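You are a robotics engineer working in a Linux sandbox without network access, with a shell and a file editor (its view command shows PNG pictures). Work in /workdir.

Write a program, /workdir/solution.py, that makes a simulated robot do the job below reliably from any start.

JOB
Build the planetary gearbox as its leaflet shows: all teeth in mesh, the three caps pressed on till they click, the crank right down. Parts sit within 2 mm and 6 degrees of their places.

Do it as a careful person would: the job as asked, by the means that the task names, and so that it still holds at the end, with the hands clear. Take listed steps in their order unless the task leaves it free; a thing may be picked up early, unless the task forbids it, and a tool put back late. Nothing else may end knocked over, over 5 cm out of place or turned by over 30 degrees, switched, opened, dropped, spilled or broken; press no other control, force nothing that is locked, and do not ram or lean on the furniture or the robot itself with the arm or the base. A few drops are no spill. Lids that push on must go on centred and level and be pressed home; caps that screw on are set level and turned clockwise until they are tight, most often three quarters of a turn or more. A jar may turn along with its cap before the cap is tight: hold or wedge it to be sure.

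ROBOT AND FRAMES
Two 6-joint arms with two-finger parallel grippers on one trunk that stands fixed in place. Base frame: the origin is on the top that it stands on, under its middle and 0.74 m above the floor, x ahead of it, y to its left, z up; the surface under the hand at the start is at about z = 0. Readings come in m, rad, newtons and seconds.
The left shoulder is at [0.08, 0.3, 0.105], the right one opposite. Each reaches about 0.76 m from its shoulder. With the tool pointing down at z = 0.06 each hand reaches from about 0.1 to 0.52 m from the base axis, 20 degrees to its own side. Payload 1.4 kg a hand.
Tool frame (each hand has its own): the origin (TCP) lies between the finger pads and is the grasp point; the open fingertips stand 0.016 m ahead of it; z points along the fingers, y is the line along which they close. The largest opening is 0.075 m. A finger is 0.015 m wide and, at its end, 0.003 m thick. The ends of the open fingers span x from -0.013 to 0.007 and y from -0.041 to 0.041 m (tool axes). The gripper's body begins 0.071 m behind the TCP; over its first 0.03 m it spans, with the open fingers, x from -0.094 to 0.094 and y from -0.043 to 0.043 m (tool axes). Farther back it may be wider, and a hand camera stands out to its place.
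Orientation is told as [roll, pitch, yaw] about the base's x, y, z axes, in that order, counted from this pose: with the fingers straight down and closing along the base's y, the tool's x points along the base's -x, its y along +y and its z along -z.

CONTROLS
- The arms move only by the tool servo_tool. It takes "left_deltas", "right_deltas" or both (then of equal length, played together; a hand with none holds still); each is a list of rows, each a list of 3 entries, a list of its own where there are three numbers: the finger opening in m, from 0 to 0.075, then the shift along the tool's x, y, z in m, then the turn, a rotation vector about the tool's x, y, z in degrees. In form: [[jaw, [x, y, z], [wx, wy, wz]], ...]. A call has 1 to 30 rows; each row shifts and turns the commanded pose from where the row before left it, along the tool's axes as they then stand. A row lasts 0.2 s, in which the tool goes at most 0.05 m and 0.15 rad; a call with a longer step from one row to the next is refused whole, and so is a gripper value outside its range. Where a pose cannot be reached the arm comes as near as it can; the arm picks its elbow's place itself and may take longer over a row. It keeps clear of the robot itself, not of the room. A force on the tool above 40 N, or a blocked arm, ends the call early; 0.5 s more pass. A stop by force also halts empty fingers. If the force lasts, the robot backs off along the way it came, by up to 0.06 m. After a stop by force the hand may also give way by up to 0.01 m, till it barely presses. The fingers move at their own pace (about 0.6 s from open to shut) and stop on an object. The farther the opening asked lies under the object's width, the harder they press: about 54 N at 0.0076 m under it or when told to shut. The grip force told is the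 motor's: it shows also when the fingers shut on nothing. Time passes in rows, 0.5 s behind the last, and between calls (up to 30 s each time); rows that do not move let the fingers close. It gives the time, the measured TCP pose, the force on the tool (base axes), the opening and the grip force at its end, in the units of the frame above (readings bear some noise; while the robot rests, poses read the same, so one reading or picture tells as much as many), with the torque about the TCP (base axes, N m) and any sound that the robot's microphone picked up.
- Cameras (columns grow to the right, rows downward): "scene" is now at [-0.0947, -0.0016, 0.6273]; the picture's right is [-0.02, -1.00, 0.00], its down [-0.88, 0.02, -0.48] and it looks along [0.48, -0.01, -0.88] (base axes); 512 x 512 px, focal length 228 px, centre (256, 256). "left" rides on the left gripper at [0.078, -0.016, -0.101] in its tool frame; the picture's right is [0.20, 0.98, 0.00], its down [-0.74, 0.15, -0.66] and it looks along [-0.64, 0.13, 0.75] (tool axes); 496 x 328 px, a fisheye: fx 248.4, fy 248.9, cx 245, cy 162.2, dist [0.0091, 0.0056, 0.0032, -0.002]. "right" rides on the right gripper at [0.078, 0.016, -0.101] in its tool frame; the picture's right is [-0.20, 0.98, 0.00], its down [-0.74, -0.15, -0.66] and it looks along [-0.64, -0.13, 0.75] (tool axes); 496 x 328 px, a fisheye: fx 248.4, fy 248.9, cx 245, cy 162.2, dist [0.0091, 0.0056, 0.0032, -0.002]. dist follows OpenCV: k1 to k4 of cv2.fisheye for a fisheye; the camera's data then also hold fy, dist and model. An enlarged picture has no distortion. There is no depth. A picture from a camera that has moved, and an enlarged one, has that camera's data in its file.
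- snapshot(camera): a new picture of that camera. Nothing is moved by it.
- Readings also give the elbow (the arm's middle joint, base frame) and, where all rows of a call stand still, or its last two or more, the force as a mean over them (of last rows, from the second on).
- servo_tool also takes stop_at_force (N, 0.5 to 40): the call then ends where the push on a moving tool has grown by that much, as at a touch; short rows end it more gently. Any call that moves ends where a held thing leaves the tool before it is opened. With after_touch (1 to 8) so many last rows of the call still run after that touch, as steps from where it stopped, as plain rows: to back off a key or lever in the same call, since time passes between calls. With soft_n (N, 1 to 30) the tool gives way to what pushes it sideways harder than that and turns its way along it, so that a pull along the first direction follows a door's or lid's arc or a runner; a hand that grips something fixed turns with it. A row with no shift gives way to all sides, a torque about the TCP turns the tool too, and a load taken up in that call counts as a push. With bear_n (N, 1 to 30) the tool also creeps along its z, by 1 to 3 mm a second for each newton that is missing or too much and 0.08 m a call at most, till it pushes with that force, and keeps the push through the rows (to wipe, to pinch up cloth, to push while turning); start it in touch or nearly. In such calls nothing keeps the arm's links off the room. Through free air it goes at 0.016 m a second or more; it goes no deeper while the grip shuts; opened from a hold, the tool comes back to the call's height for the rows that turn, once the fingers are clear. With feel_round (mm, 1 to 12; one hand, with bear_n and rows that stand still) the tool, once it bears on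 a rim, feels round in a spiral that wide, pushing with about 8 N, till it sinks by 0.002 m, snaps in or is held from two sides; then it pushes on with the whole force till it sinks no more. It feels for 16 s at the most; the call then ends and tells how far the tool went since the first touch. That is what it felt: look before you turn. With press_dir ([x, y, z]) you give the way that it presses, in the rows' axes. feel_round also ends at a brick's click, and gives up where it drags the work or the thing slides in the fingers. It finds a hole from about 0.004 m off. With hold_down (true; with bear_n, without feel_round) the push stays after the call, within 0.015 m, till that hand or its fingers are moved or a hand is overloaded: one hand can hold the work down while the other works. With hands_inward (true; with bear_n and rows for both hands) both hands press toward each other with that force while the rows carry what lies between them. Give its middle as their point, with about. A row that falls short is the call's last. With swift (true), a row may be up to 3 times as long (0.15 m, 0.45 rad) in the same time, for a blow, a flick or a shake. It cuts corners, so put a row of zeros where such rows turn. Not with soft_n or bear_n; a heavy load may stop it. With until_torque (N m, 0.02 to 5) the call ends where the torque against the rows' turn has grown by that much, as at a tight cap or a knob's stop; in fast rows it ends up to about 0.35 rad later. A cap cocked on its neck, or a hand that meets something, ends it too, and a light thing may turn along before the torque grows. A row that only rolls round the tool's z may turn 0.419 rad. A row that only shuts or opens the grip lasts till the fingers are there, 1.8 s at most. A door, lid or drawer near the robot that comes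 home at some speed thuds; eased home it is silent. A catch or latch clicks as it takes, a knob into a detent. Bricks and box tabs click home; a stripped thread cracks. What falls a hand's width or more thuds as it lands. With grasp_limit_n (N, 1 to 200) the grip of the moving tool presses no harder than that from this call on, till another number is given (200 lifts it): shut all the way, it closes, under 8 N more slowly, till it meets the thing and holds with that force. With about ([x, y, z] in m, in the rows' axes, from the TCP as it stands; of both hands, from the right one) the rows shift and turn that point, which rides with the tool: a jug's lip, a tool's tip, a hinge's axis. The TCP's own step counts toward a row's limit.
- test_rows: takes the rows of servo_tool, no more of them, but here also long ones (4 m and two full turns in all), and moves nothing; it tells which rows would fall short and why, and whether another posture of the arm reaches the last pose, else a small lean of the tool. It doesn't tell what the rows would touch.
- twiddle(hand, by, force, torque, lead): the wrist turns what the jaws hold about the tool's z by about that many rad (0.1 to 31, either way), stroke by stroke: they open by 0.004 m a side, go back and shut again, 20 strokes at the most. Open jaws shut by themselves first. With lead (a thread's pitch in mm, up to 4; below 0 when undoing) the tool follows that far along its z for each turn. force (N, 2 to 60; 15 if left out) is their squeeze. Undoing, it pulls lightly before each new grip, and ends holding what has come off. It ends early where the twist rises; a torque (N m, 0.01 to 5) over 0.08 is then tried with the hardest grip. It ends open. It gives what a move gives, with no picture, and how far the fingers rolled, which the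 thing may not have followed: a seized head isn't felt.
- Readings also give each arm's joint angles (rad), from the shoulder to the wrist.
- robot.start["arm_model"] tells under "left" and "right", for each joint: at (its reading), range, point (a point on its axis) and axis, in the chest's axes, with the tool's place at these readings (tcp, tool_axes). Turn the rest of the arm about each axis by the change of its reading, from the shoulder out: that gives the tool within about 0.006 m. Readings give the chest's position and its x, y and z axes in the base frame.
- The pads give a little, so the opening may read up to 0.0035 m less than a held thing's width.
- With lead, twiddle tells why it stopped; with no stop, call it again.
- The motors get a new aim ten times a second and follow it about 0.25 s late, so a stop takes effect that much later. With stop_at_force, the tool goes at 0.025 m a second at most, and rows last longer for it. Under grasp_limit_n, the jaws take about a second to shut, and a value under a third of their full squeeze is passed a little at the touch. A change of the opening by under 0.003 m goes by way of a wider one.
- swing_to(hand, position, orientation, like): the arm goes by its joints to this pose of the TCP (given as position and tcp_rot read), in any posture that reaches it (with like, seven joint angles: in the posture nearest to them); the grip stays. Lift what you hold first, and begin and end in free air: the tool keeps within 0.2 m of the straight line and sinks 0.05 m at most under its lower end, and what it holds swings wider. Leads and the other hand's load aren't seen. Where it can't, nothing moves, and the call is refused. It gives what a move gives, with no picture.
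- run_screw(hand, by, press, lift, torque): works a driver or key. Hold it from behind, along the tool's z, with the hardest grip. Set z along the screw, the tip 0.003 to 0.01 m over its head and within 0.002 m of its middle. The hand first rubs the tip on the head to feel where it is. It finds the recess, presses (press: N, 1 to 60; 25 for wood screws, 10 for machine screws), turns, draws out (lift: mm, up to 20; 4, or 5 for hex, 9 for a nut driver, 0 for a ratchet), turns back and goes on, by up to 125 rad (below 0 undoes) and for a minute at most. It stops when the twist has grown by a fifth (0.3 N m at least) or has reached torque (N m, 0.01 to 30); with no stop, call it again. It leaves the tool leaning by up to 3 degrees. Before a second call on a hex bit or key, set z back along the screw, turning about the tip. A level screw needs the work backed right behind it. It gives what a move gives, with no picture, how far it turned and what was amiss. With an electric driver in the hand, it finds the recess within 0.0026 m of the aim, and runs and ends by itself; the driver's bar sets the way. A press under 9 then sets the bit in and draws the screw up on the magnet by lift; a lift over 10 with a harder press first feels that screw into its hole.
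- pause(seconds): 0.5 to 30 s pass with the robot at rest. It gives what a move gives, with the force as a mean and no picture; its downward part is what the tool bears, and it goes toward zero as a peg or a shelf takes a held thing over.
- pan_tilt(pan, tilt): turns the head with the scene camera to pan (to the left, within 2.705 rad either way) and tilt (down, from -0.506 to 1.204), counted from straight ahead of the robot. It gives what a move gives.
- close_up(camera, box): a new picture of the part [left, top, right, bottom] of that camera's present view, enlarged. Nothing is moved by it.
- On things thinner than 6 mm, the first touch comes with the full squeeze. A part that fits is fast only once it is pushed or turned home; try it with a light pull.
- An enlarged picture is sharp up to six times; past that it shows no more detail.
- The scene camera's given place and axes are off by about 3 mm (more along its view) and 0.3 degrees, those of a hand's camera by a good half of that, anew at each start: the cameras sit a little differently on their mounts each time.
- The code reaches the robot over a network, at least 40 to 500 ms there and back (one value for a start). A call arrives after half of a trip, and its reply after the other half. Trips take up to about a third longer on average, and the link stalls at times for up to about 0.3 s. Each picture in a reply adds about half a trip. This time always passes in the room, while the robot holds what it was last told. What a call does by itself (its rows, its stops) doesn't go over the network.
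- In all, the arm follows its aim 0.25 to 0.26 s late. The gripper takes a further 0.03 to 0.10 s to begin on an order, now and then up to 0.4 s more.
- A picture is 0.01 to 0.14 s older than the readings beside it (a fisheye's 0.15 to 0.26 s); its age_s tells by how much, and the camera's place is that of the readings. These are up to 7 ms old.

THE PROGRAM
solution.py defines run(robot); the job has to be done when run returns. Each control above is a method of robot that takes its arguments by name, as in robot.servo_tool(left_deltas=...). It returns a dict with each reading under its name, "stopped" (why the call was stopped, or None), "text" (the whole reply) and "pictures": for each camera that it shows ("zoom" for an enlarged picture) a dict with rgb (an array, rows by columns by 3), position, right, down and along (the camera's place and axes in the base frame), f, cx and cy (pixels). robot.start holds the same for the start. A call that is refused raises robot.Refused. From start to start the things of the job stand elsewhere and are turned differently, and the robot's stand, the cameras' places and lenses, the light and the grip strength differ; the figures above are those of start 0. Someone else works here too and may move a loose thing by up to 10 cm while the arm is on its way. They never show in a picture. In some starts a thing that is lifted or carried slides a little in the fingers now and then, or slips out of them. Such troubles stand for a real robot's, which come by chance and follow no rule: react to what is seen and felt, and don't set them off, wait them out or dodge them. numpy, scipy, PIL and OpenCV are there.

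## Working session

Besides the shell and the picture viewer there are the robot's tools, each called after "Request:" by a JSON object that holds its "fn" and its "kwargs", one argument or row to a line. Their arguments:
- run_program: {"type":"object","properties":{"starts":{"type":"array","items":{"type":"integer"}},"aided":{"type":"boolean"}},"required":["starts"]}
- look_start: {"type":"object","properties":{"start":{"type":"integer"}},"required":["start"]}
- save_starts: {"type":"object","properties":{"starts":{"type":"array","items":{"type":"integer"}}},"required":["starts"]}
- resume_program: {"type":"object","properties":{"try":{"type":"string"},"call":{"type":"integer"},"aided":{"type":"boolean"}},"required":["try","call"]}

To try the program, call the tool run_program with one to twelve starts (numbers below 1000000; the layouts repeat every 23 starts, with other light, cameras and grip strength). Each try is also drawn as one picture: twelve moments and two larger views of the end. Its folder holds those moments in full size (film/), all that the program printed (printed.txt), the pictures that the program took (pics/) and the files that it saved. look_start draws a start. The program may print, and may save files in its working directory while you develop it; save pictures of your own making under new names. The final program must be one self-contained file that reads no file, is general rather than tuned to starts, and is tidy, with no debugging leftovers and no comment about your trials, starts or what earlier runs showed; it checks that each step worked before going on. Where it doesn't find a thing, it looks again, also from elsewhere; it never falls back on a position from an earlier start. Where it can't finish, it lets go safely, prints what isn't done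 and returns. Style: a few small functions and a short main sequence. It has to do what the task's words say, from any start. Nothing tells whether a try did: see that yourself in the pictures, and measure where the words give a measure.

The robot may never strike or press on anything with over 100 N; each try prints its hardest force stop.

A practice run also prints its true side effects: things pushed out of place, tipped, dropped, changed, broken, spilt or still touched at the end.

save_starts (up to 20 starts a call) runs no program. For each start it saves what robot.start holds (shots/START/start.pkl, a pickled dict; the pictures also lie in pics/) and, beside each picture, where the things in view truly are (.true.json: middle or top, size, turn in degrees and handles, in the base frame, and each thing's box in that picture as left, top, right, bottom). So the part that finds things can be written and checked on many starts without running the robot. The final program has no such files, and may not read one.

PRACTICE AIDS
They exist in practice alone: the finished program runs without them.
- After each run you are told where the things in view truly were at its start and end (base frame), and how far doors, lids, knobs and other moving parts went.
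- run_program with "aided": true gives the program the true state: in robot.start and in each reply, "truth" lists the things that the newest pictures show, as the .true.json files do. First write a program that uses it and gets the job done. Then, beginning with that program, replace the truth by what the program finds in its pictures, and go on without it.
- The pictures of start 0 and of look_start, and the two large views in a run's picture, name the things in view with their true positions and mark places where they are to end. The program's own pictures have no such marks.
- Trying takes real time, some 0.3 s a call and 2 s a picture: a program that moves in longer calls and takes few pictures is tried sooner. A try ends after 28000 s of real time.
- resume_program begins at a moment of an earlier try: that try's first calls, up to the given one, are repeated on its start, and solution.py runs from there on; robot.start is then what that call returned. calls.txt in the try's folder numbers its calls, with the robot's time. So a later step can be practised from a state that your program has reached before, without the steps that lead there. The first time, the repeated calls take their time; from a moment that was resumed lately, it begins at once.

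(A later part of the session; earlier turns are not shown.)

```bash
cd /workdir && cat src/55_arm.py src/25_kinds.py src/35_find.py
```

```text
# ---------------------------------------------------------------- moving an arm

OPEN, TRAVEL_HEIGHT, UNMOVED = 0.075, 0.105, 0.04
SLIDING_LAG = np.array([4, 10, 8, 4.5, 6, 6]) * 1e-3
STICKING_LAG = np.array([7, 14, 13, 8, 9, 9]) * 1e-3
STIFFNESS = np.array([80, 80, 80, 10, 10, 10])
# What the robot keeps apart: boxes (middle, half sizes) round the right hand's fingertips, fingers, camera, slide and
# wrist, and balls (middle, radius) round its shoulders, their plates and the mast.
HAND_BOXES = MM * np.array([(-6, 0, -9, 10, 4, 11), (-41, 0, -60, 44, 20, 9), (88, 20, -104, 5, 0, 14),
                            (-48, 0, -76, 43, 38, 8), (-77, 0, -159, 21, 34, 37)])
BODY_BALLS = MM * np.vstack([*[(60, y, z, r) for y in (300, -300) for z, r in ((104, 70), (175, 42))],
                             *[(60, y + d, 39, 49) for y in (300, -300) for d in np.linspace(-70, 70, 7)],
                             (-4, 0, 30, 60), np.linspace((1, 0, 72, 37), (-25, 0, 145, 28), 6),
                             np.linspace((-25, 0, 145, 28), (-160, 0, 425, 85), 8)])


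def clearance(tool, width, opening, points):
    """How far the fingers, moving between two openings, and the gripper's body stay from the points."""
    x, y, z = apply(inv(tool), points).T / MM
    front, back, inner, outer = (np.interp(z, FINGER[:, 0], FINGER[:, k]) for k in (1, 2, 3, 4))
    fingers = [x - front, 0.74 * (back - x), width / 2 / MM + inner - abs(y), abs(y) - opening / 2 / MM - outer,
               6 * (z - 15.7)]
    body = [abs(x) - 94, abs(y) - 55, z + 71]
    return np.max(fingers, 0).min(initial=99) * MM, np.max(body, 0).min(initial=99) * MM


def eased(*counts):
    """Shares of a way that begins and ends slowly, in more steps than any of the counts."""
    return np.sin(np.linspace(0, TAU / 4, int(max(1, *counts)) + 2)[1:])**2


class Arm:
    """One arm with its hand camera. It learns the offsets of its foot, of its joints' readings and of their aims."""

    def __init__(self, robot, side):
        self.robot, self.side, self.sign = robot, side, 1 if side == "left" else -1
        self.foot = self.plate = np.array([0.06, 0.3 * self.sign, 0])
        self.offset, self.bias = np.zeros(6), np.zeros(6)
        self.height, self.clicked, self.cornered = TRAVEL_HEIGHT, False, False
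        self.note(robot.start)
        self.aim, self.swaying, self.jaw, self.lens = self.q, False, OPEN, robot.start["pictures"][side]
        self.mount, self.cast = inv(self.tool) @ camera_pose(self.lens), colour_cast(self.lens["rgb"], SHADED_WOOD)
        J = self.motion(self.tool[:3, 3]) @ np.eye(6, 9) / np.repeat([7 * MM, 0.05], 3)[:, None]
        self.first_doubt = self.doubt = inv(J.T @ J + np.diag(np.repeat([0.04, 14 * MM], [6, 3])**-2))

    @property
    def tool(self):
        return self.pose(self.q)

    def pose(self, q):
        return forward(self.foot, q + self.offset)

    def note(self, reply):
        angles = np.delete(reply[self.side + "_joint angles"], 2) - (0, 0, 0, 0, TAU / 4, 0)
        self.q = angles * (-self.sign, 1, 1, 1, self.sign, self.sign)
        self.gap, self.reply = reply[self.side + "_finger_gap"], reply
        self.clicked |= any(sound in str(reply.get("heard")) for sound in ("snap", "click"))

    def motion(self, point):
        return jacobian(self.foot, self.q + self.offset, point)

    def solve(self, tool):
        return backward(self.foot, tool) - self.offset

    def joints(self, tool, pivot=None):
        """Joint readings for a tool pose, with the fingers leaning outward about a pivot if the reach asks for it."""
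        axis, about = unit(np.cross(tool[:3, 3] - self.foot, UP)), frame(tool[:3, 3] if pivot is None else pivot)
        for lean in np.arange(0, 45) * DEG:
            q = self.solve(about @ turn(lean * axis) @ inv(about) @ tool)
            if q[2] > LOWEST[2] and q[3] < HIGHEST[3]:
                break
        return q.clip(LOWEST, HIGHEST)

    def lookout(self, tool, height, backing=True):
        """A pose at some height, straight over another or back along its fingers, and clear of the robot's body."""
        way = tool[:3, 2] if backing and norm(tool[:3, 3] - self.foot) > 0.28 else UP
        above = frame(way * max(0, height - tool[2, 3]) / way[2]) @ tool
        best = self.joints(above, tool[:3, 3])
        for aside in np.arange(0.015, 0.13, 0.015):
            if self.room(best, self.jaw) < 0.012:
                others = [self.joints(frame(shift) @ above, tool[:3, 3]) for shift in around((aside, 0, 0), 8)]
                best = max(best, *others, key=lambda q: self.room(q, self.jaw))
        return self.pose(best)

    def rows(self, path):
        poses = [forward(self.foot, q) for q in path]
        steps = [twist(inv(A) @ B) for A, B in zip(poses, poses[1:])]
        return [[float(self.jaw), s[:3].tolist(), (s[3:] / DEG).tolist()] for s in steps]

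    def room(self, q, opening):
        """How far hand and forearm stay from the robot's own body at some joint readings."""
        tool, middles, radii = forward(self.plate, q), BODY_BALLS[:, :3], BODY_BALLS[:, 3]
        gaps = abs(apply(inv(tool), middles)[:, None] * (1, -self.sign, 1) - HAND_BOXES[:, :3]) - HAND_BOXES[:, 3:]
        gaps[:, :2, 1] -= opening / 2
        forearm = self.plate + apply(rz(q[0]), (min(0.3, norm(tool[:3, 3] - self.plate)), 0, 0.28))
        return (np.minimum(norm(gaps.clip(0), axis=2).min(1), norm(middles - forearm, axis=1) - 0.03) - radii).min()

    def play(self, aims):
        """Sends the joints through a series of aims."""
        rows = []
        for a, b in zip([self.aim, *aims], aims):
            quarters = self.rows(np.linspace(a, b, 5))
            longest = max(max(norm(shift) / 0.045, norm(spin) / 8) for _, shift, spin in quarters)
            rows += self.rows(np.linspace(a, b, int(4 * longest) + 2))
        self.aim, self.swaying = aims[-1], True
        for k in range(0, len(rows), 30):
            self.note(self.robot.servo_tool(**{self.side + "_deltas": rows[k:k + 30]}))
            self.cornered = "out of reach" in self.reply["text"]
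            if self.reply["stopped"] or self.cornered:
                self.aim, self.bias = self.q, np.zeros(6)
                raise Trouble(f"the {self.side} arm stopped: {self.reply['stopped'] or 'out of reach'}")

    def follow(self, path, free=True):
        """Goes through a series of joint angles, each joint's aim leading by what its friction holds back."""
        start, path = self.q, np.array(path)
        way = ((path - np.vstack([[start] * 3, path])[:-3]) / 2e-3).clip(-1, 1)
        lag = (way[-1] * (self.aim - self.bias - start)).clip(SLIDING_LAG, STICKING_LAG)
        self.play([*(path + self.bias + way * lag), path[-1] + self.bias + way[-1] * lag])
        if free:
            unexplained = self.aim - self.q - way[-1] * SLIDING_LAG - self.bias
            self.bias = self.bias + 0.2 * unexplained * (abs(self.q - start) > 8e-3)

    def move(self, goal, pace=0.015, free=True):
        step = between(self.tool, goal)
        shares = eased(norm(step[:3]) / pace, norm(step[3:]) / 0.1)
        self.follow([self.joints(moved(self.tool, step * t)) for t in shares], free)

    def settle(self, goal, tolerance):
        """Moves to a pose and corrects until the readings are within the tolerance."""
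        for _ in range(5):
            self.move(goal)
            if norm(between(self.tool, goal)[:3]) < tolerance:
                break

    def trim_wrist(self, change, tolerance):
        """Turns the wrist's joints by small angles, each with a run-up and again till it lands within its tolerance."""
        target, way = self.q + np.r_[0, 0, 0, change], np.r_[0, 0, 0, np.sign(change)]
        lead = way * SLIDING_LAG
        for _ in range(4):
            off = abs(target - self.q) > np.r_[1, 1, 1, tolerance]
            if not (off * way).any():
                break
            back = -way * (STICKING_LAG + 8e-3)
            self.play([target + self.bias + off * d for d in (back, back, 0, lead, lead)])
            lead = lead + 0.5 * off * (target - self.q)

    def dip(self, point, depth):
        """Lowers a point of the tool by the shoulder alone, so that friction keeps the other joints where they are."""
        change = -depth / self.motion(point)[2, 1] * np.eye(6)[1]
        self.follow([self.q + t * change for t in eased(depth / (2 * MM))], free=False)

    def bear(self, point, force, wiggle=0.0):
        """Presses straight down at a point of the tool, rocking the wrist if asked, and eases off again."""
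        rest, give = self.q + self.bias, -force * self.motion(point)[2] / STIFFNESS
        rocking = np.array([(0, 0, 0, np.sin(a), np.cos(a), 2 * np.sin(0.7 * a)) for a in range(18 if wiggle else 2)])
        self.play([rest + t * give for t in eased(force / 4)] + list(rest + give + wiggle * rocking))
        note("bear", np.zeros(6), self)
        self.play([self.q + self.bias + (1 - t) * (self.aim - self.bias - self.q) for t in eased(force / 8)])

    def get_clear(self):
        """Leaves a place too near the robot's body by a single stride, since short steps from there are not made."""
        strides = [frame(shift) @ self.tool for shift in around((0.02, 0, 0.025), 8)]
        self.aim, self.cornered = max(map(self.joints, strides), key=lambda q: self.room(q, self.jaw)), False
        self.note(self.robot.servo_tool(**{self.side + "_deltas": self.rows([self.q, self.aim])}))
        if self.reply["stopped"] or "out of reach" in self.reply["text"]:
            self.aim = self.q

    def rise(self):
        if self.cornered:
            self.get_clear()
        if self.tool[2, 3] < self.height - 0.01:
            self.move(self.lookout(self.tool, self.height, backing=False))

    def polar(self, tool):
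        """Bearing, distance and height of a pose from the foot, with the hand's lean and spin."""
        x, y, z = tool[:3, 3] - self.foot
        hand = rz(-np.arctan2(y, x)) @ tool @ FINGERS_DOWN
        return np.r_[np.arctan2(y, x), np.hypot(x, y), z, twist(hand @ rz(-yaw(hand)))[3:], yaw(hand)]

    def route(self, stations):
        """Joint angles along a way through some polar poses."""
        paces = (0.1, 0.03, 0.03, 0.1, 0.1, 0.1, 0.1)
        way = [a + t * (b - a) for a, b in zip(stations, stations[1:]) for t in eased(*abs(b - a) / paces)]
        poses = [rz(w[0]) @ frame((w[1], 0, w[2])) @ turn(w[3:6]) @ rz(w[6]) for w in way]
        return [self.joints(frame(self.foot) @ T @ FINGERS_DOWN) for T in poses]

    def detours(self, first, last):
        """Stations between two polar poses at which the arm is drawn in, if need be farther from the mast."""
        for inward in (np.pi, 1.2, 0.9, 0.6):
            a, b = (np.r_[-self.sign * min(inward, -self.sign * w[0]), w[1:]] for w in (first, last))
            for reach in (0.2, 0.25, 0.3, 0.16):
                yield [a, *[np.r_[w[0], reach - 0.2 * min(0, w[4]), w[2:]] for w in (a, b)], b]

    def sweep(self, goal, obstacles):
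        """Swings round the foot to a pose, by the first of several ways that is clear; drawn in if it is far."""
        first, last, options = self.polar(self.tool), self.polar(goal), []
        for stations in [[]] * int(abs(last[0] - first[0]) < 0.7) + list(self.detours(first, last)):
            path = self.route([first, *stations, last])
            room = np.array([(self.room(q, self.jaw), *clearance(self.pose(q), 0, self.jaw, obstacles)) for q in path])
            options.append((np.square((room[[0, -1]].min(0, initial=0.02) - room).clip(0)).sum(), path))
            if options[-1][0] == 0:
                break
        self.follow(min(options, key=lambda option: option[0])[1])

    def set_jaw(self, opening):
        self.jaw = np.clip(opening, 0, OPEN)
        self.play([self.q + self.bias] * 3)

    def picture(self, points, margin):
        """An enlarged picture of the points from the hand camera."""
        seen = apply(inv(self.tool @ self.mount), points)
        angle = np.arctan2(norm(seen[:, :2], axis=1), seen[:, 2])[:, None]
        uv = self.lens["f"] * angle * unit(seen[:, :2]) + (self.lens["cx"], self.lens["cy"])
        limit = np.array(self.lens["rgb"].shape[1::-1])
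        low, high = uv.min(0).clip(0, limit), uv.max(0).clip(0, limit)
        half = np.clip(max(high - low) / 2 + self.lens["f"] * margin / norm(seen.mean(0)), 38, 125)
        middle = ((low + high) / 2).clip(half, limit - half)
        if self.swaying:
            self.note(self.robot.pause(seconds=0.5))
            self.swaying = False
        box = np.r_[middle - half, middle + half].tolist()
        return self.robot.close_up(camera=self.side, box=box)["pictures"]["zoom"]

    def look(self, points, margin):
        return View(self.picture(points, margin), self.tool @ self.mount, self.cast)

    def fingers(self):
        return finger_mesh(self.gap), self.tool

    def find_own_fingers(self):
        """Corrects the camera's place on the hand by where it sees the fingers."""
        mesh, tool = self.fingers()
        view = self.look(apply(tool, mesh.vertices[mesh.vertices[:, 2] > -0.02]), 12 * MM)
        found = fit(mesh, slide(mesh, tool, view, (), 8 * MM), [view], (), (14, 8, 5, 3, 2), np.repeat([3e-3, 3e-4], 3))
        if found.score > 0.4:
            self.mount = inv(found.pose) @ view.pose
        return found.score > 0.4

    def learn_from(self, part):
        """Learns the arm's offsets from an anchored part just seen, and gives its pose as corrected by them."""
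        in_hand = inv(self.tool) @ part.pose
        miss = np.r_[part.anchor - part.pose[:3, 3], np.cross(part.pose[:3, 2], UP)[:2]]
        aside, height = 8 * MM if norm(miss[:2]) < UNMOVED else 1, 8 * MM if part.anchor[2] > 5 * MM else MM
        noise = np.diag(np.repeat([aside, height, 0.35 * MM / part.kind.radius], [2, 1, 2])**2)
        H, self.doubt = np.c_[self.motion(part.pose[:3, 3]), np.eye(6, 3)][:5], self.doubt + 0.03 * self.first_doubt
        trust = inv(H @ self.doubt @ H.T + noise)
        if miss @ trust @ miss < 50:
            gain = self.doubt @ H.T @ trust
            self.offset, self.foot = self.offset + gain[:6] @ miss, self.foot + gain[6:] @ miss
            self.doubt = 0.97 * (self.doubt - gain @ H @ self.doubt)
        return self.tool @ in_hand

# ---------------------------------------------------------------- kinds of part

# Where the pads meet a part (mm), the heading of the hand, how far the tips reach past that point, and the width.
# A spare pinch only serves to fetch a part from where no other reaches it; the more spare, the less sure it is.
Pinch = namedtuple("Pinch", "point heading depth width spare")


def pinches(point, count, depth, width, headings=(0,), first=0.0, spare=0):
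    angles = first + np.arange(count) * TAU / count
    return [Pinch(apply(rz(a), point), a + h * DEG, depth, width, spare) for a in angles for h in headings]


class Kind:
    """Shape and colour of a part, how often it repeats in a turn, and where it may be held."""

    def __init__(self, name, mesh, colour, repeats, holds, most_tilt=90, peg=0.0, rest_tilt=0.0):
        self.name, self.mesh, self.colour, self.repeats, self.holds = name, mesh, colour, repeats, holds
        self.most_tilt, self.peg, self.rest_tilt = most_tilt, peg, rest_tilt
        self.points = self.painted = mesh.scatter(2500)
        self.pitch = self.period = TAU / repeats if repeats else 1e-6
        self.middle = self.points.mean(0)
        self.radius = norm(self.points - self.middle, axis=1).max()

    def spins(self, step):
        """Turns about its axis that look different."""
        return np.linspace(0, self.period, max(3, round(self.period / step)) if self.repeats else 1, endpoint=False)


BASE = Kind("base", base_mesh(), "dark", 1, [], 0)
BEARING = Kind("bearing", bearing_mesh(), "red", 0, pinches((0, 0, 6.2), 24, 1.9, 22), peg=18 * MM)
RING = Kind("ring gear", ring_mesh(), "pale", 42, pinches((56.6, 0, 9.5), 21, 4.5, 10.8, (90, -90), TAU / 84), 30)
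PLANET = Kind("planet gear", planet_mesh(), "orange", 15, pinches((0, 0, 10.5), 30, 3.5, 41.5, (90,)))
SUN = Kind("sun gear", sun_mesh(), "yellow", 12, pinches((0, 0, 37), 36, 5, 18), 110, rest_tilt=28 * DEG)
CARRIER = Kind("carrier", carrier_mesh(), "pale", 3, pinches((0, 27, 2.3), 3, 2.6, 18, (90, -90)), 50, 19 * MM)
CAP = Kind("cap", cap_mesh(), "red", 0, pinches((0, 0, 8.5), 24, 4.5, 16), 180)
CRANK = Kind("crank", crank_mesh(), "blue", 1, pinches((0, 0, 5.3), 2, 3.3, 26), 180)
PLANET.holds += pinches((17.5, 0, 8), 15, 3.5, 25.5, (0, 180), TAU / 30, spare=1)
PLANET.holds += pinches((22, 0, 8), 15, 3.5, 10, (0, 180), TAU / 30, spare=1.25)
SUN.holds += pinches((0, 0, 12), 36, 4, 34, spare=1)
CARRIER.holds += pinches((0, 50, 2.3), 3, 2.6, 18, (90, -90), spare=1)
CRANK.holds += pinches((48, 0, 23), 1, 5, 15.5, range(0, 360, 30), spare=1)
SUN.period = TAU / 6
BEARING.painted = lathe([(r, 7) for r in np.linspace(6.5, 9.3, 6)], 120).reshape(-1, 3)


class Part:
    """A part where it was last seen. Its anchor is the place where the scene camera saw it lie flat, if any."""

    def __init__(self, kind, pose):
        self.kind, self.pose, self.anchor = kind, pose, None

    @property
    def points(self):
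        return apply(self.pose, self.kind.points)

    @property
    def middle(self):
        return apply(self.pose, self.kind.middle)
# ---------------------------------------------------------------- finding parts

LIT_WOOD, SHADED_WOOD = np.array([0.185, 0.31]), np.array([0.22, 0.37])
TABLE_CORNER, TABLE_SIZE = np.array([-0.1, -0.78]), (700, 1360)


def colour_cast(rgb, wood=LIT_WOOD):
    """A camera's colour cast, from the wood of the table in one of its pictures."""
    found, hue = hues(rgb[::3, ::3]).reshape(-1, 2), wood
    for radius in (0.2, 0.15, 0.1, 0.1):
        hue = np.median(np.vstack([hue, found[norm(found - hue, axis=1) < radius]]), axis=0)
    return hue - wood


class Plan:
    """A view laid onto the table's plane, one cell a millimetre."""

    def __init__(self, view):
        self.view = view
        cells = np.dstack([*np.indices(TABLE_SIZE), np.zeros(TABLE_SIZE)]) * MM + (*TABLE_CORNER, 0)
        uv = view.project(frame(), cells)
        rgb = cv2.GaussianBlur(view.sample(uv).clip(0), None, 0.6)
        a, b = (hues(rgb) - view.cast).transpose(2, 0, 1)
        self.seen = view.covers(uv) & (rgb.sum(2) > 3)
        wood = (abs(a - 0.2) < 0.09) & (abs(b - 0.37) < 0.2) & self.seen
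        grey, light = (abs(a) < 0.11) & (abs(b) < 0.18), rgb[..., 1] / np.median(np.r_[150, rgb[wood, 1]])
        self.masks = {"wood": wood, "dark": grey & (light < 0.7), "pale": grey & (light > 0.6),
                      "red": (a > 0.5) & (b < 0.6 * a), "orange": (a > 0.35) & (b > 0.6 * a) & (b < 2 * a),
                      "yellow": (b > 0.7) & (b > 2.6 * a), "blue": (a < -0.15) & (b < -0.2)}

    def blobs(self, kind):
        """Patches of a kind's colour and about its size: where they are, and the mask around them."""
        cell = kind.radius / 12
        _, labels, boxes, middles = cv2.connectedComponentsWithStats(np.uint8(self.masks[kind.colour] & self.seen))
        sizes = boxes[:, 2:4].max(1) * MM / kind.radius
        mask = np.float32(sizes < 4.4)[labels]
        mask = np.pad(cv2.resize(mask, None, fx=MM / cell, fy=MM / cell, interpolation=cv2.INTER_AREA), 46)
        apart = np.hypot(*np.mgrid[-24:25, -24:25])
        kernel = np.exp(-((apart - 11) / 2.5)**2 if kind is RING else -(apart / 12)**2)
        swell = cv2.filter2D(mask, -1, kernel / kernel.sum())
        peaks = list(np.argwhere((swell > 0.04) & (swell == cv2.dilate(swell, np.ones((13, 13))))))
        for middle in middles[(sizes < 3) & (boxes[:, 4] * MM**2 > 0.5 * kind.radius**2), ::-1] * MM / cell + 46:
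            if all(norm(middle - peak) > 4 for peak in peaks):
                peaks.append(middle.astype(int))
        return [(TABLE_CORNER + (np.array([i, j]) - 45.5) * cell, mask[i - 28:i + 29, j - 28:j + 29]) for i, j in peaks]


@lru_cache
def attitudes(kind):
    """Ways in which a part may lie, the upright ones first."""
    upright = [rz(a) for a in kind.spins(10 * DEG)]
    tilts = [t * DEG for t in (8, 17, 30, 50, 70, 90, 110, 135, 160) if t <= kind.most_tilt]
    toppled = [rz(a) @ rx(t) @ rz(s - a) for t in tilts for a in np.arange(18) * TAU / 18 for s in kind.spins(20 * DEG)]
    return upright, toppled + [R @ rx(np.pi) for R in upright if kind.most_tilt == 180]


def shadow(points, eye):
    """Where the rays from a camera through the points meet the table."""
    return eye[:2] + (points[:, :2] - eye[:2]) * (eye[2] / (eye[2] - points[:, 2:]))


def cover(kind, attitude, floor, eye, spot, mask):
    """How well a part's silhouette can be shifted to cover a blob (0 to 1), and the pose at which it does."""
    cell = kind.radius / 12
    pose = raised(attitude, floor - (kind.points @ attitude[2, :3]).min())
    points = apply(pose, kind.painted)
    middle = points.mean(0)
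    shift = spot + (eye[:2] - spot) * middle[2] / eye[2] - middle[:2]
    shape = np.zeros((45, 45), np.float32)
    shape[tuple(((shadow(points + (*shift, 0), eye) - spot) / cell + 22.5).astype(int).clip(0, 44).T)] = 1
    shared = cv2.matchTemplate(mask, shape, cv2.TM_CCORR)
    nearby = cv2.matchTemplate(mask, cv2.dilate(shape, None, iterations=3), cv2.TM_CCORR)
    _, share, _, (j, i) = cv2.minMaxLoc(shared / (shape.sum() + nearby - shared))
    return share, frame((*(shift + cell * np.array([i - 6, j - 6])), 0)) @ pose


def surest_first(fits):
    return sorted(fits, key=lambda f: (0.45 - f.score) * f.length)


def explain(kind, view, blob, others, floor):
    """Fits of a part to a blob, in the attitudes that cover it best. Upright ones are believed sooner."""
    fits, eye = [], view.pose[:3, 3]
    reaches = FAR_REACHES if view.f / eye[2] > 2500 else NEAR_REACHES
    for group, lean, favour in zip(attitudes(kind), (0.03, 0.3), (0.1, 0)):
        floors = (floor, floor + 0.015, floor - 0.015) if len(group) < 4 or kind is RING else (floor,)
        covers = sorted((cover(kind, R, z, eye, *blob) for R in group for z in floors), key=lambda c: -c[0])
        for k, (share, guess) in enumerate(covers[:60]):
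            if share < 0.45 + k / 400 or k >= 10 and any(f.score > 0.6 for f in fits):
                break
            pose, score, length = fit(kind.mesh, guess, [view], others, reaches, (0.01, 0.01, 0.01, lean, lean, 0.3))
            fits.append(Fit(pose, score + favour, length * share))
        if not covers or covers[0][0] < 0.3 or kind is not CAP and any(f.score > 0.76 for f in fits):
            break
    return surest_first(fits)


def find(kind, plan, others=(), floor=0.0):
    """Every part of a kind that a view shows, the surest first."""
    found = [best for blob in plan.blobs(kind) for best in explain(kind, plan.view, blob, others, floor)[:1]]
    return surest_first(f for f in found if f.score > 0.53)
```

```bash
cd /workdir && cat tools/show.py; for s in 2 9 10; do echo == $s; grep -vE "^(aim|reach|dip|lower)" runs/031_start$s/dev.txt | cut -c1-200 | sed -n 1,90p | grep -B3 -A1 -E "TROUBLE|GAVE" | head -70; done
```

```text
import sys;sys.path.insert(0,'/workdir/dev')
from common import *
# show.py cols scale run:n,n,... ...
ims=[]
for a in sys.argv[3:]:
    run,ns=a.split(':');L=looks(run)
    for n in ns.split(','):
        raw=n.endswith('r');l=L[int(n.rstrip('r'))];V=views_of(l)
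        if l['kind'].startswith('find'):items,S=[(KINDS[l['kind'][5:]].mesh,T) for T in l['found']],[]
        else:
            S=screens_of(l);items=[(KINDS[l['kind']].mesh,l['guess'] if l['pose'] is None else l['pose']),S[0]];S=S[1:]
        im=overlay(V[0],[] if raw else items,float(sys.argv[2]),S,0.7);cv2.putText(im,'%s #%s'%(run,n),(4,14),0,.45,(255,255,0));ims.append(im)
save('/workdir/tmp/a.png',ims,int(sys.argv[1]))
== 2
  take left 266.9 -167.4 22.6 tilt 90 lean 50 off 0.0 0.0 0.0 0.0 0.0 0.0 foot 0.0 0.0 0.0
   reach #16 [9.6 -3.7 -17.1 | 0.2 0.4 -0.2] F 1.0 -0.8 -0.3 g28.3 s 0.75 0.00
   reach #17 [14.8 -1.4 -19.0 | 0.0 -1.2 0.3] F -1.1 0.6 -0.6 g28.3 s 0.77 0.00
TROUBLE the hand does not get down to the cap #17 call 153 take<take
  survey call 166 ['base 262 -275 t0', 'cap 409 -213 t0', 'cap 447 -199 t0', 'cap 273 -155 t94', 'bear 430 -132 t0', 'ring 388 -22 t0', 'plan 241 -29 t1', 'plan 130 -3 t0', 'plan 189 -134 t1', 'sun  2
--
   find #18 cap ['265.7 -168.7 23.0 t90 s0.81']
  take left 265.7 -168.7 23.0 tilt 90 lean 50 off 0.0 0.0 0.0 0.0 0.0 0.0 foot 0.0 0.0 0.0
   reach #19 [12.1 0.2 -17.1 | 0.2 -0.5 -0.4] F 0.8 -0.7 1.0 g28.3 s 0.75 0.00
TROUBLE the hand does not get down to the cap #19 call 181 take<take
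  survey call 194 ['base 262 -275 t0', 'cap 408 -213 t0', 'cap 447 -199 t0', 'cap 273 -155 t94', 'bear 444 -134 t1', 'ring 387 -25 t0', 'plan 241 -29 t1', 'plan 130 -3 t0', 'plan 188 -134 t0', 'sun  2
--
  take left 266.8 -168.4 23.9 tilt 90 lean 50 off 0.0 0.0 0.0 0.0 0.0 0.0 foot 0.0 0.0 0.0
   reach #21 [11.8 -2.4 -16.4 | -0.1 -0.6 0.1] F 1.9 -0.5 0.1 g28.1 s 0.64 0.00
   reach #22 [13.8 1.5 -15.9 | -0.2 -0.1 -0.1] F 1.5 -0.6 0.1 g28.1 s 0.66 0.00
TROUBLE the hand does not get down to the cap #22 call 216 take<take
  survey call 230 ['base 262 -275 t0', 'cap 409 -213 t0', 'cap 447 -199 t0', 'cap 272 -155 t94', 'bear 444 -134 t1', 'ring 389 -28 t0', 'plan 241 -29 t1', 'plan 130 -3 t0', 'plan 189 -134 t0', 'cran 4
--
   find #32 crank ['450.3 -385.2 10.7 t130 s0.65']
   find #33 crank ['461.6 -377.7 16.7 t87 s0.70']
   find #34 crank ['458.3 -379.0 6.6 t90 s0.75']
TROUBLE no hand gets above the crank #34 call 292 go_to
  survey call 304 ['base 262 -275 t0', 'cran 435 -361 t93', 'bear 443 -134 t0', 'ring 389 -28 t0', 'plan 241 -29 t1', 'plan 130 -3 t0', 'plan 189 -134 t0', 'sun  285 -572 t1', 'carr 349 -463 t0', 'cap
--
   reach #36 [7.4 -0.9 -24.1 | 0.4 3.1 -0.1] F -0.1 -0.3 1.2 g27.0 s 0.71 0.00
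   reach #37 [13.7 1.2 -25.4 | 0.2 -1.8 0.3] F 0.2 -1.1 -1.0 g27.0 s 0.72 0.00
   reach #38 [5.5 0.8 -5.7 | -0.3 -1.2 -0.3] F -1.2 1.9 10.9 g26.8 s 0.71 0.00
TROUBLE the hand does not get down to the crank #38 call 326 take<take
  survey call 339 ['base 262 -275 t0', 'cran 435 -361 t93', 'bear 444 -134 t1', 'ring 389 -28 t0', 'plan 241 -29 t1', 'plan 130 -3 t0', 'plan 189 -134 t1', 'sun  285 -572 t1', 'carr 350 -464 t0', 'cap
== 9
   find #19 crank ['403.3 -627.7 30.0 t84 s0.74']
   find #20 crank []
   find #21 crank []
TROUBLE the crank is gone #21 call 166 spot<go_to
  survey call 179 ['base 143 -126 t0', 'cran 379 -615 t89', 'bear 349 -520 t1', 'ring 328 91 t0', 'plan 209 130 t0', 'plan 190 52 t0', 'plan 19 97 t0', 'sun  247 -433 t27', 'carr 279 -315 t0', 'cap 37
--
  take right 400.5 -625.7 24.3 tilt 86 lean 125 off 0.0 0.0 0.0 0.0 0.0 0.0 foot 0.0 0.0 0.0
   reach #24 [24.3 -1.5 -17.3 | -0.3 -1.8 0.2] F -1.7 -0.1 -0.6 g27.0 s 0.66 0.00
   reach #25 [19.8 0.5 -18.4 | 1.2 -0.7 1.2] F -0.1 -0.4 0.0 g27.0 s 0.64 0.00
TROUBLE the hand does not get down to the crank #25 call 198 take<take
  survey call 212 ['base 143 -126 t0', 'cran 375 -610 t93', 'bear 349 -520 t1', 'ring 328 91 t0', 'plan 209 130 t0', 'plan 189 52 t0', 'plan 19 97 t0', 'sun  246 -433 t27', 'carr 279 -315 t0', 'cap 38
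--
   find #26 crank ['404.4 -627.1 30.0 t84 s0.72']
   find #27 crank []
   find #28 crank []
TROUBLE the crank is gone #28 call 221 spot<go_to
  survey call 235 ['base 143 -126 t0', 'ring 328 91 t0', 'plan 209 130 t0', 'plan 189 51 t0', 'plan 19 97 t0', 'carr 280 -316 t1', 'cap 267 -137 t0', 'cap 384 -29 t0', 'cap 241 -24 t89']
--
10 crank call 263 t529 cpu172
   find #29 crank []
   find #30 crank []
TROUBLE the crank is gone #30 call 268 spot<go_to
  survey call 282 ['base 143 -126 t0', 'ring 328 91 t0', 'plan 209 130 t0', 'plan 189 51 t0', 'plan 19 97 t0', 'carr 280 -316 t0', 'cap 384 -29 t0', 'cap 262 -135 t0', 'cap 242 -24 t90']
--
10 crank call 310 t636 cpu219
   find #31 crank ['402.0 -629.4 24.9 t79 s0.74']
  take right 402.0 -629.4 24.9 tilt 79 lean 115 off 0.0 0.0 0.0 0.0 0.0 0.0 foot 0.0 0.0 0.0
TROUBLE the crank has tipped #32 call 317 take<take
  survey call 332 ['base 143 -126 t0', 'ring 328 91 t0', 'plan 209 130 t0', 'plan 189 51 t0', 'plan 19 97 t0', 'cap 267 -137 t0', 'cap 383 -29 t0', 'cap 242 -24 t32']
--
   reach #38 [-3.0 -1.0 0.0 | -0.1 -0.6 0.2] F -1.2 0.7 1.8 g27.0 s 0.84 0.00
   reach #39 [-3.0 -1.0 0.2 | 0.1 -0.4 0.1] F 0.5 -0.1 2.7 g27.0 s 0.84 0.00
   reach #40 [-2.9 -1.1 0.3 | 0.1 -0.3 0.2] F -2.4 1.1 2.1 g27.0 s 0.85 0.00
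GAVE UP
  survey call 432 ['base 143 -126 t0', 'cap 384 -29 t0', 'cap 267 -137 t0', 'cap 241 -24 t90', 'bear 349 -520 t1', 'ring 328 91 t0', 'plan 209 130 t0', 'plan 189 51 t0', 'plan 19 97 t0', 'sun  246 -43
7 cap call 432 t883 cpu294
   find #42 cap []
   find #43 cap []
TROUBLE the cap is gone #43 call 437 spot<go_to
  survey call 450 ['base 143 -126 t0', 'cap 267 -137 t0', 'cap 384 -29 t0', 'cap 564 -53 t88', 'bear 349 -520 t1', 'ring 328 91 t0', 'plan 210 130 t0', 'plan 189 51 t0', 'plan 19 97 t0', 'sun  246 -43
7 cap call 450 t931 cpu316
TROUBLE no way to take the cap #43 call 450 detour_move<best_move<go_to
  survey call 461 ['base 143 -126 t0', 'cap 383 -29 t0', 'cap 267 -137 t0', 'cap 546 -90 t49', 'bear 349 -520 t1', 'ring 328 91 t0', 'plan 209 130 t0', 'plan 189 51 t0', 'plan 19 97 t0', 'sun  245 -43
7 cap call 461 t931 cpu330
TROUBLE no way to take the cap #43 call 461 detour_move<best_move<go_to
  survey call 475 ['base 143 -126 t0', 'cap 267 -137 t0', 'cap 376 -29 t0', 'cap 241 -24 t89', 'ring 328 91 t0', 'plan 210 130 t0', 'plan 189 51 t0', 'plan 19 97 t0', 'carr 281 -316 t0']
== 10
  survey call 161 ['base 230 46 t0', 'bear 221 -178 t1', 'ring 355 240 t0', 'plan 165 199 t0', 'plan 363 343 t0', 'plan 320 103 t89', 'sun  253 -348 t109', 'carr 343 -205 t0', 'cap 374 26 t0', 'cap 38
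  survey call 174 ['base 230 46 t0', 'cran 480 -61 t88', 'bear 228 -182 t1', 'ring 355 240 t0', 'plan 165 199 t0', 'plan 364 343 t0', 'plan 320 103 t89', 'sun  253 -348 t109', 'carr 343 -205 t0', 'cap
10 crank call 174 t352 cpu107
TROUBLE no way to take the crank #20 call 174 detour_move<best_move<go_to
  survey call 187 ['base 230 46 t0', 'bear 228 -182 t1', 'ring 355 240 t0', 'plan 165 199 t0', 'plan 363 343 t0', 'plan 320 103 t91', 'sun  253 -348 t109', 'carr 343 -205 t0', 'cap 374 26 t0', 'cap 38
  survey call 200 ['base 230 46 t0', 'cran 480 -61 t88', 'bear 221 -178 t1', 'ring 355 240 t0', 'plan 165 199 t0', 'plan 364 343 t0', 'plan 320 103 t91', 'sun  254 -348 t109', 'carr 343 -205 t0', 'cap
10 crank call 200 t419 cpu135
TROUBLE no way to take the crank #20 call 200 detour_move<best_move<go_to
  survey call 213 ['base 230 46 t0', 'bear 221 -178 t1', 'ring 355 239 t0', 'plan 165 199 t0', 'plan 363 343 t0', 'plan 320 103 t89', 'sun  253 -348 t109', 'carr 343 -205 t0', 'cap 374 26 t0', 'cap 38
  survey call 226 ['base 230 46 t0', 'cran 478 -61 t88', 'bear 221 -178 t0', 'ring 355 240 t0', 'plan 165 199 t0', 'plan 364 343 t0', 'plan 320 103 t91', 'sun  253 -348 t109', 'carr 343 -205 t0', 'cap
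10 crank call 226 t485 cpu164
   find #21 crank ['492.6 -12.2 -0.2 t91 s0.72']
TROUBLE no way to take the crank #21 call 231 detour_move<best_move<go_to
  survey call 244 ['base 230 46 t0', 'cran 479 -61 t88', 'bear 228 -182 t1', 'ring 355 240 t0', 'plan 165 199 t0', 'plan 364 343 t0', 'plan 320 103 t91', 'sun  253 -348 t109', 'carr 343 -205 t0', 'cap
--
   reach #24 [14.5 -3.5 -32.4 | -0.1 0.1 6.9] F -0.1 -0.1 -1.0 g27.4 s 0.76 0.00
   reach #25 [16.7 -2.2 -31.3 | 0.1 0.2 7.4] F 0.0 -0.4 0.2 g27.4 s 0.76 0.00
   reach #26 [16.0 -2.9 -31.4 | 0.1 0.0 7.1] F 0.0 -1.0 0.2 g27.4 s 0.75 0.00
TROUBLE the hand does not get down to the crank #26 call 283 take<take
  survey call 298 ['base 230 46 t0', 'bear 221 -178 t0', 'ring 355 240 t0', 'plan 165 199 t0', 'plan 366 345 t0', 'plan 321 103 t89', 'sun  253 -348 t109', 'carr 343 -205 t0', 'cap 374 26 t0', 'cap 38
  survey call 311 ['base 230 46 t0', 'bear 228 -182 t1', 'ring 355 240 t0', 'plan 165 199 t0', 'plan 364 343 t0', 'plan 320 103 t89', 'sun  253 -348 t109', 'carr 343 -205 t0', 'cap 374 26 t0', 'cap 38
  survey call 324 ['base 230 46 t0', 'bear 228 -182 t1', 'ring 355 240 t0', 'plan 165 199 t0', 'plan 364 343 t0', 'plan 320 103 t89', 'sun  253 -348 t109', 'carr 343 -205 t0', 'cap 374 26 t0', 'cap 38
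TROUBLE the base and a crank are not both to be seen #0 call 324 survey
  survey call 337 ['base 230 46 t0', 'bear 228 -182 t1', 'ring 355 240 t0', 'plan 165 199 t0', 'plan 364 343 t0', 'plan 320 103 t91', 'sun  253 -348 t109', 'carr 343 -205 t0', 'cap 374 26 t0', 'cap 38
  survey call 350 ['base 230 46 t0', 'bear 228 -182 t1', 'ring 355 240 t0', 'plan 165 199 t0', 'plan 364 343 t0', 'plan 320 103 t89', 'sun  254 -348 t109', 'carr 343 -205 t0', 'cap 374 26 t0', 'cap 38
  survey call 363 ['base 230 46 t0', 'bear 221 -178 t1', 'ring 355 240 t0', 'plan 165 199 t0', 'plan 364 343 t0', 'plan 320 103 t91', 'sun  254 -348 t109', 'carr 343 -205 t0', 'cap 374 26 t0', 'cap 38
TROUBLE the base and a crank are not both to be seen #0 call 363 survey
GAVE UP
  survey call 373 ['base 230 46 t0', 'cap 374 26 t0', 'cap 389 106 t0', 'cap 485 -0 t0', 'bear 221 -178 t1', 'ring 355 239 t0', 'plan 165 199 t0', 'plan 363 343 t0', 'plan 320 103 t91', 'sun  253 -348
--
  survey call 450 ['base 230 46 t0', 'bear 378 13 t1', 'ring 355 240 t0', 'plan 165 199 t0', 'plan 364 343 t0', 'plan 321 104 t90', 'sun  253 -348 t109', 'carr 343 -205 t0', 'cap 278 157 t0', 'cap 485
  survey call 463 ['base 230 46 t0', 'bear 367 12 t1', 'ring 355 240 t0', 'plan 165 199 t0', 'plan 364 343 t0', 'plan 322 104 t91', 'sun  253 -348 t109', 'carr 343 -205 t0', 'cap 278 157 t0', 'cap 485
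  survey call 476 ['base 230 46 t0', 'bear 379 13 t1', 'ring 355 240 t0', 'plan 165 199 t0', 'plan 364 343 t0', 'plan 321 104 t89', 'sun  254 -348 t109', 'carr 343 -205 t0', 'cap 278 157 t0', 'cap 485
TROUBLE the base and a crank are not both to be seen #0 call 476 survey
  survey call 489 ['base 230 46 t0', 'bear 379 13 t1', 'ring 355 240 t0', 'plan 165 199 t0', 'plan 363 343 t0', 'plan 322 104 t91', 'sun  254 -348 t109', 'carr 343 -205 t0', 'cap 278 157 t0', 'cap 484
  survey call 502 ['base 230 46 t0', 'bear 378 13 t1', 'ring 355 240 t0', 'plan 165 199 t0', 'plan 364 343 t0', 'plan 322 104 t91', 'sun  254 -348 t109', 'carr 343 -205 t0', 'cap 278 157 t0', 'cap 485
  survey call 515 ['base 230 46 t0', 'bear 379 13 t1', 'ring 355 240 t0', 'plan 165 199 t0', 'plan 363 343 t0', 'plan 321 104 t89', 'sun  254 -348 t109', 'carr 343 -205 t0', 'cap 278 157 t0', 'cap 485
TROUBLE the base and a crank are not both to be seen #0 call 515 survey
  survey call 528 ['base 230 46 t0', 'bear 378 13 t1', 'ring 355 240 t0', 'plan 165 199 t0', 'plan 363 343 t0', 'plan 322 104 t91', 'sun  253 -348 t109', 'carr 343 -205 t0', 'cap 278 157 t0', 'cap 485
```

```bash
cd /workdir && export OMP_NUM_THREADS=1 OPENBLAS_NUM_THREADS=1; grep -n -A14 "cap call 435\|cap call 44" runs/031_start2/dev.txt | cut -c1-260 | head -50; echo; grep -n -B8 -A2 "does not get down" runs/031_start11/dev.txt | cut -c1-260; python3 tools/show.py 4 0.6 031_start2:15,17,57,58 031_start11:59,61,63,65
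```

```text
100:7 cap call 448 t804 cpu216
101-   find #56 cap ['266.3 -167.9 22.4 t90 s0.76']
102-  take left 266.3 -167.9 22.4 tilt 90 lean 50 off 0.0 0.0 0.0 0.0 0.0 0.0 foot 0.0 0.0 0.0
103-   reach #57 [12.1 -0.8 -16.7 | 0.4 -0.5 0.0] F -0.1 0.5 0.6 g28.1 s 0.64 0.00
104-   reach #58 [14.6 0.2 -17.0 | 0.2 0.3 -0.3] F -0.6 0.7 -1.3 g28.1 s 0.71 0.00
105-TROUBLE the hand does not get down to the cap #58 call 469 take<take
106-  survey call 482 ['base 262 -275 t0', 'cap 393 -113 t87', 'cap 426 -224 t0', 'cap 273 -155 t94', 'bear 444 -134 t1', 'ring 389 -28 t0', 'plan 241 -29 t1', 'plan 130 -3 t0', 'plan 188 -134 t0', 'sun  285 -572 t1', 'carr 350 -464 t0', 'cran 410 -193 t91']
107-7 cap call 482 t858 cpu230
108-   find #59 cap ['266.3 -169.0 23.5 t90 s0.81']
109-  take left 266.3 -169.0 23.5 tilt 90 lean 50 off 0.0 0.0 0.0 0.0 0.0 0.0 foot 0.0 0.0 0.0
110-   reach #60 [13.5 -2.0 -18.4 | 0.3 -0.0 -0.3] F 0.7 1.2 -0.1 g27.6 s 0.75 0.00
111-   reach #61 [13.2 3.2 -15.3 | -0.5 -0.3 0.0] F 0.3 0.1 -0.5 g27.6 s 0.63 0.00
112-TROUBLE the hand does not get down to the cap #61 call 502 take<take
113-  survey call 516 ['base 262 -275 t0', 'cap 393 -113 t88', 'cap 426 -224 t0', 'cap 273 -155 t94', 'bear 444 -134 t1', 'ring 389 -31 t0', 'plan 241 -29 t1', 'plan 130 -3 t0', 'plan 188 -134 t0', 'cran 410 -192 t92']
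114-7 cap call 516 t920 cpu243

92-  survey call 451 ['base 261 -196 t0', 'cap 380 -145 t0', 'cap 487 -105 t0', 'cap 331 -117 t90', 'bear 277 9 t0', 'ring 409 41 t0', 'plan 272 76 t0', 'plan 153 45 t1', 'plan 174 -31 t0', 'sun  347 -459 t1', 'carr 345 -362 t0', 'cran 296 -628 t90']
93-7 cap call 451 t828 cpu220
94-   find #57 cap ['335.6 -120.2 7.1 t90 s0.69']
95-   find #58 cap ['329.7 -124.1 16.4 t91 s0.86']
96-  take left 329.7 -124.1 16.4 tilt 91 lean 50 off 0.0 0.0 0.0 0.0 0.0 0.0 foot 0.0 0.0 0.0
97-   reach #59 [18.4 1.6 -18.1 | 0.0 -3.4 -0.4] F 0.6 0.7 0.2 g28.1 s 0.68 0.00
98-   reach #60 [18.2 2.7 -13.8 | -0.3 -0.0 0.1] F 0.3 -1.0 1.6 g28.1 s 0.71 0.00
99-   reach #61 [16.4 2.1 -16.1 | 0.0 0.2 0.0] F -0.1 0.2 0.6 g28.1 s 0.71 0.00
100:TROUBLE the hand does not get down to the cap #61 call 475 take<take
101-  survey call 489 ['base 261 -196 t0', 'cap 380 -145 t0', 'cap 487 -105 t0', 'cap 331 -117 t90', 'bear 278 9 t0', 'ring 410 43 t0', 'plan 270 76 t0', 'plan 153 45 t1', 'plan 173 -31 t0', 'sun  347 -459 t1', 'carr 345 -363 t0', 'cran 296 -628 t90']
102-7 cap call 489 t916 cpu245
103-   find #62 cap ['335.7 -120.6 7.2 t90 s0.69']
104-   find #63 cap ['327.0 -125.0 13.5 t96 s0.78', '359.6 -169.6 -10.4 t4 s0.74']
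105-   find #64 cap ['331.8 -122.8 15.8 t91 s0.85']
106-  take left 331.8 -122.8 15.8 tilt 91 lean 50 off 0.0 0.0 0.0 0.0 0.0 0.0 foot 0.0 0.0 0.0
107-   reach #65 [15.5 0.1 -18.0 | 0.2 -3.6 -0.5] F -2.2 2.3 0.4 g28.1 s 0.71 0.00
108:TROUBLE the hand does not get down to the cap #65 call 511 take<take
109-  survey call 525 ['base 261 -196 t0', 'cap 380 -145 t0', 'cap 487 -105 t0', 'cap 331 -117 t90', 'bear 277 9 t0', 'ring 409 43 t0', 'plan 272 76 t0', 'plan 153 45 t1', 'plan 173 -31 t0', 'sun  347 -459 t1', 'carr 345 -363 t0', 'cran 296 -628 t90']
110-7 cap call 525 t1014 cpu271
```

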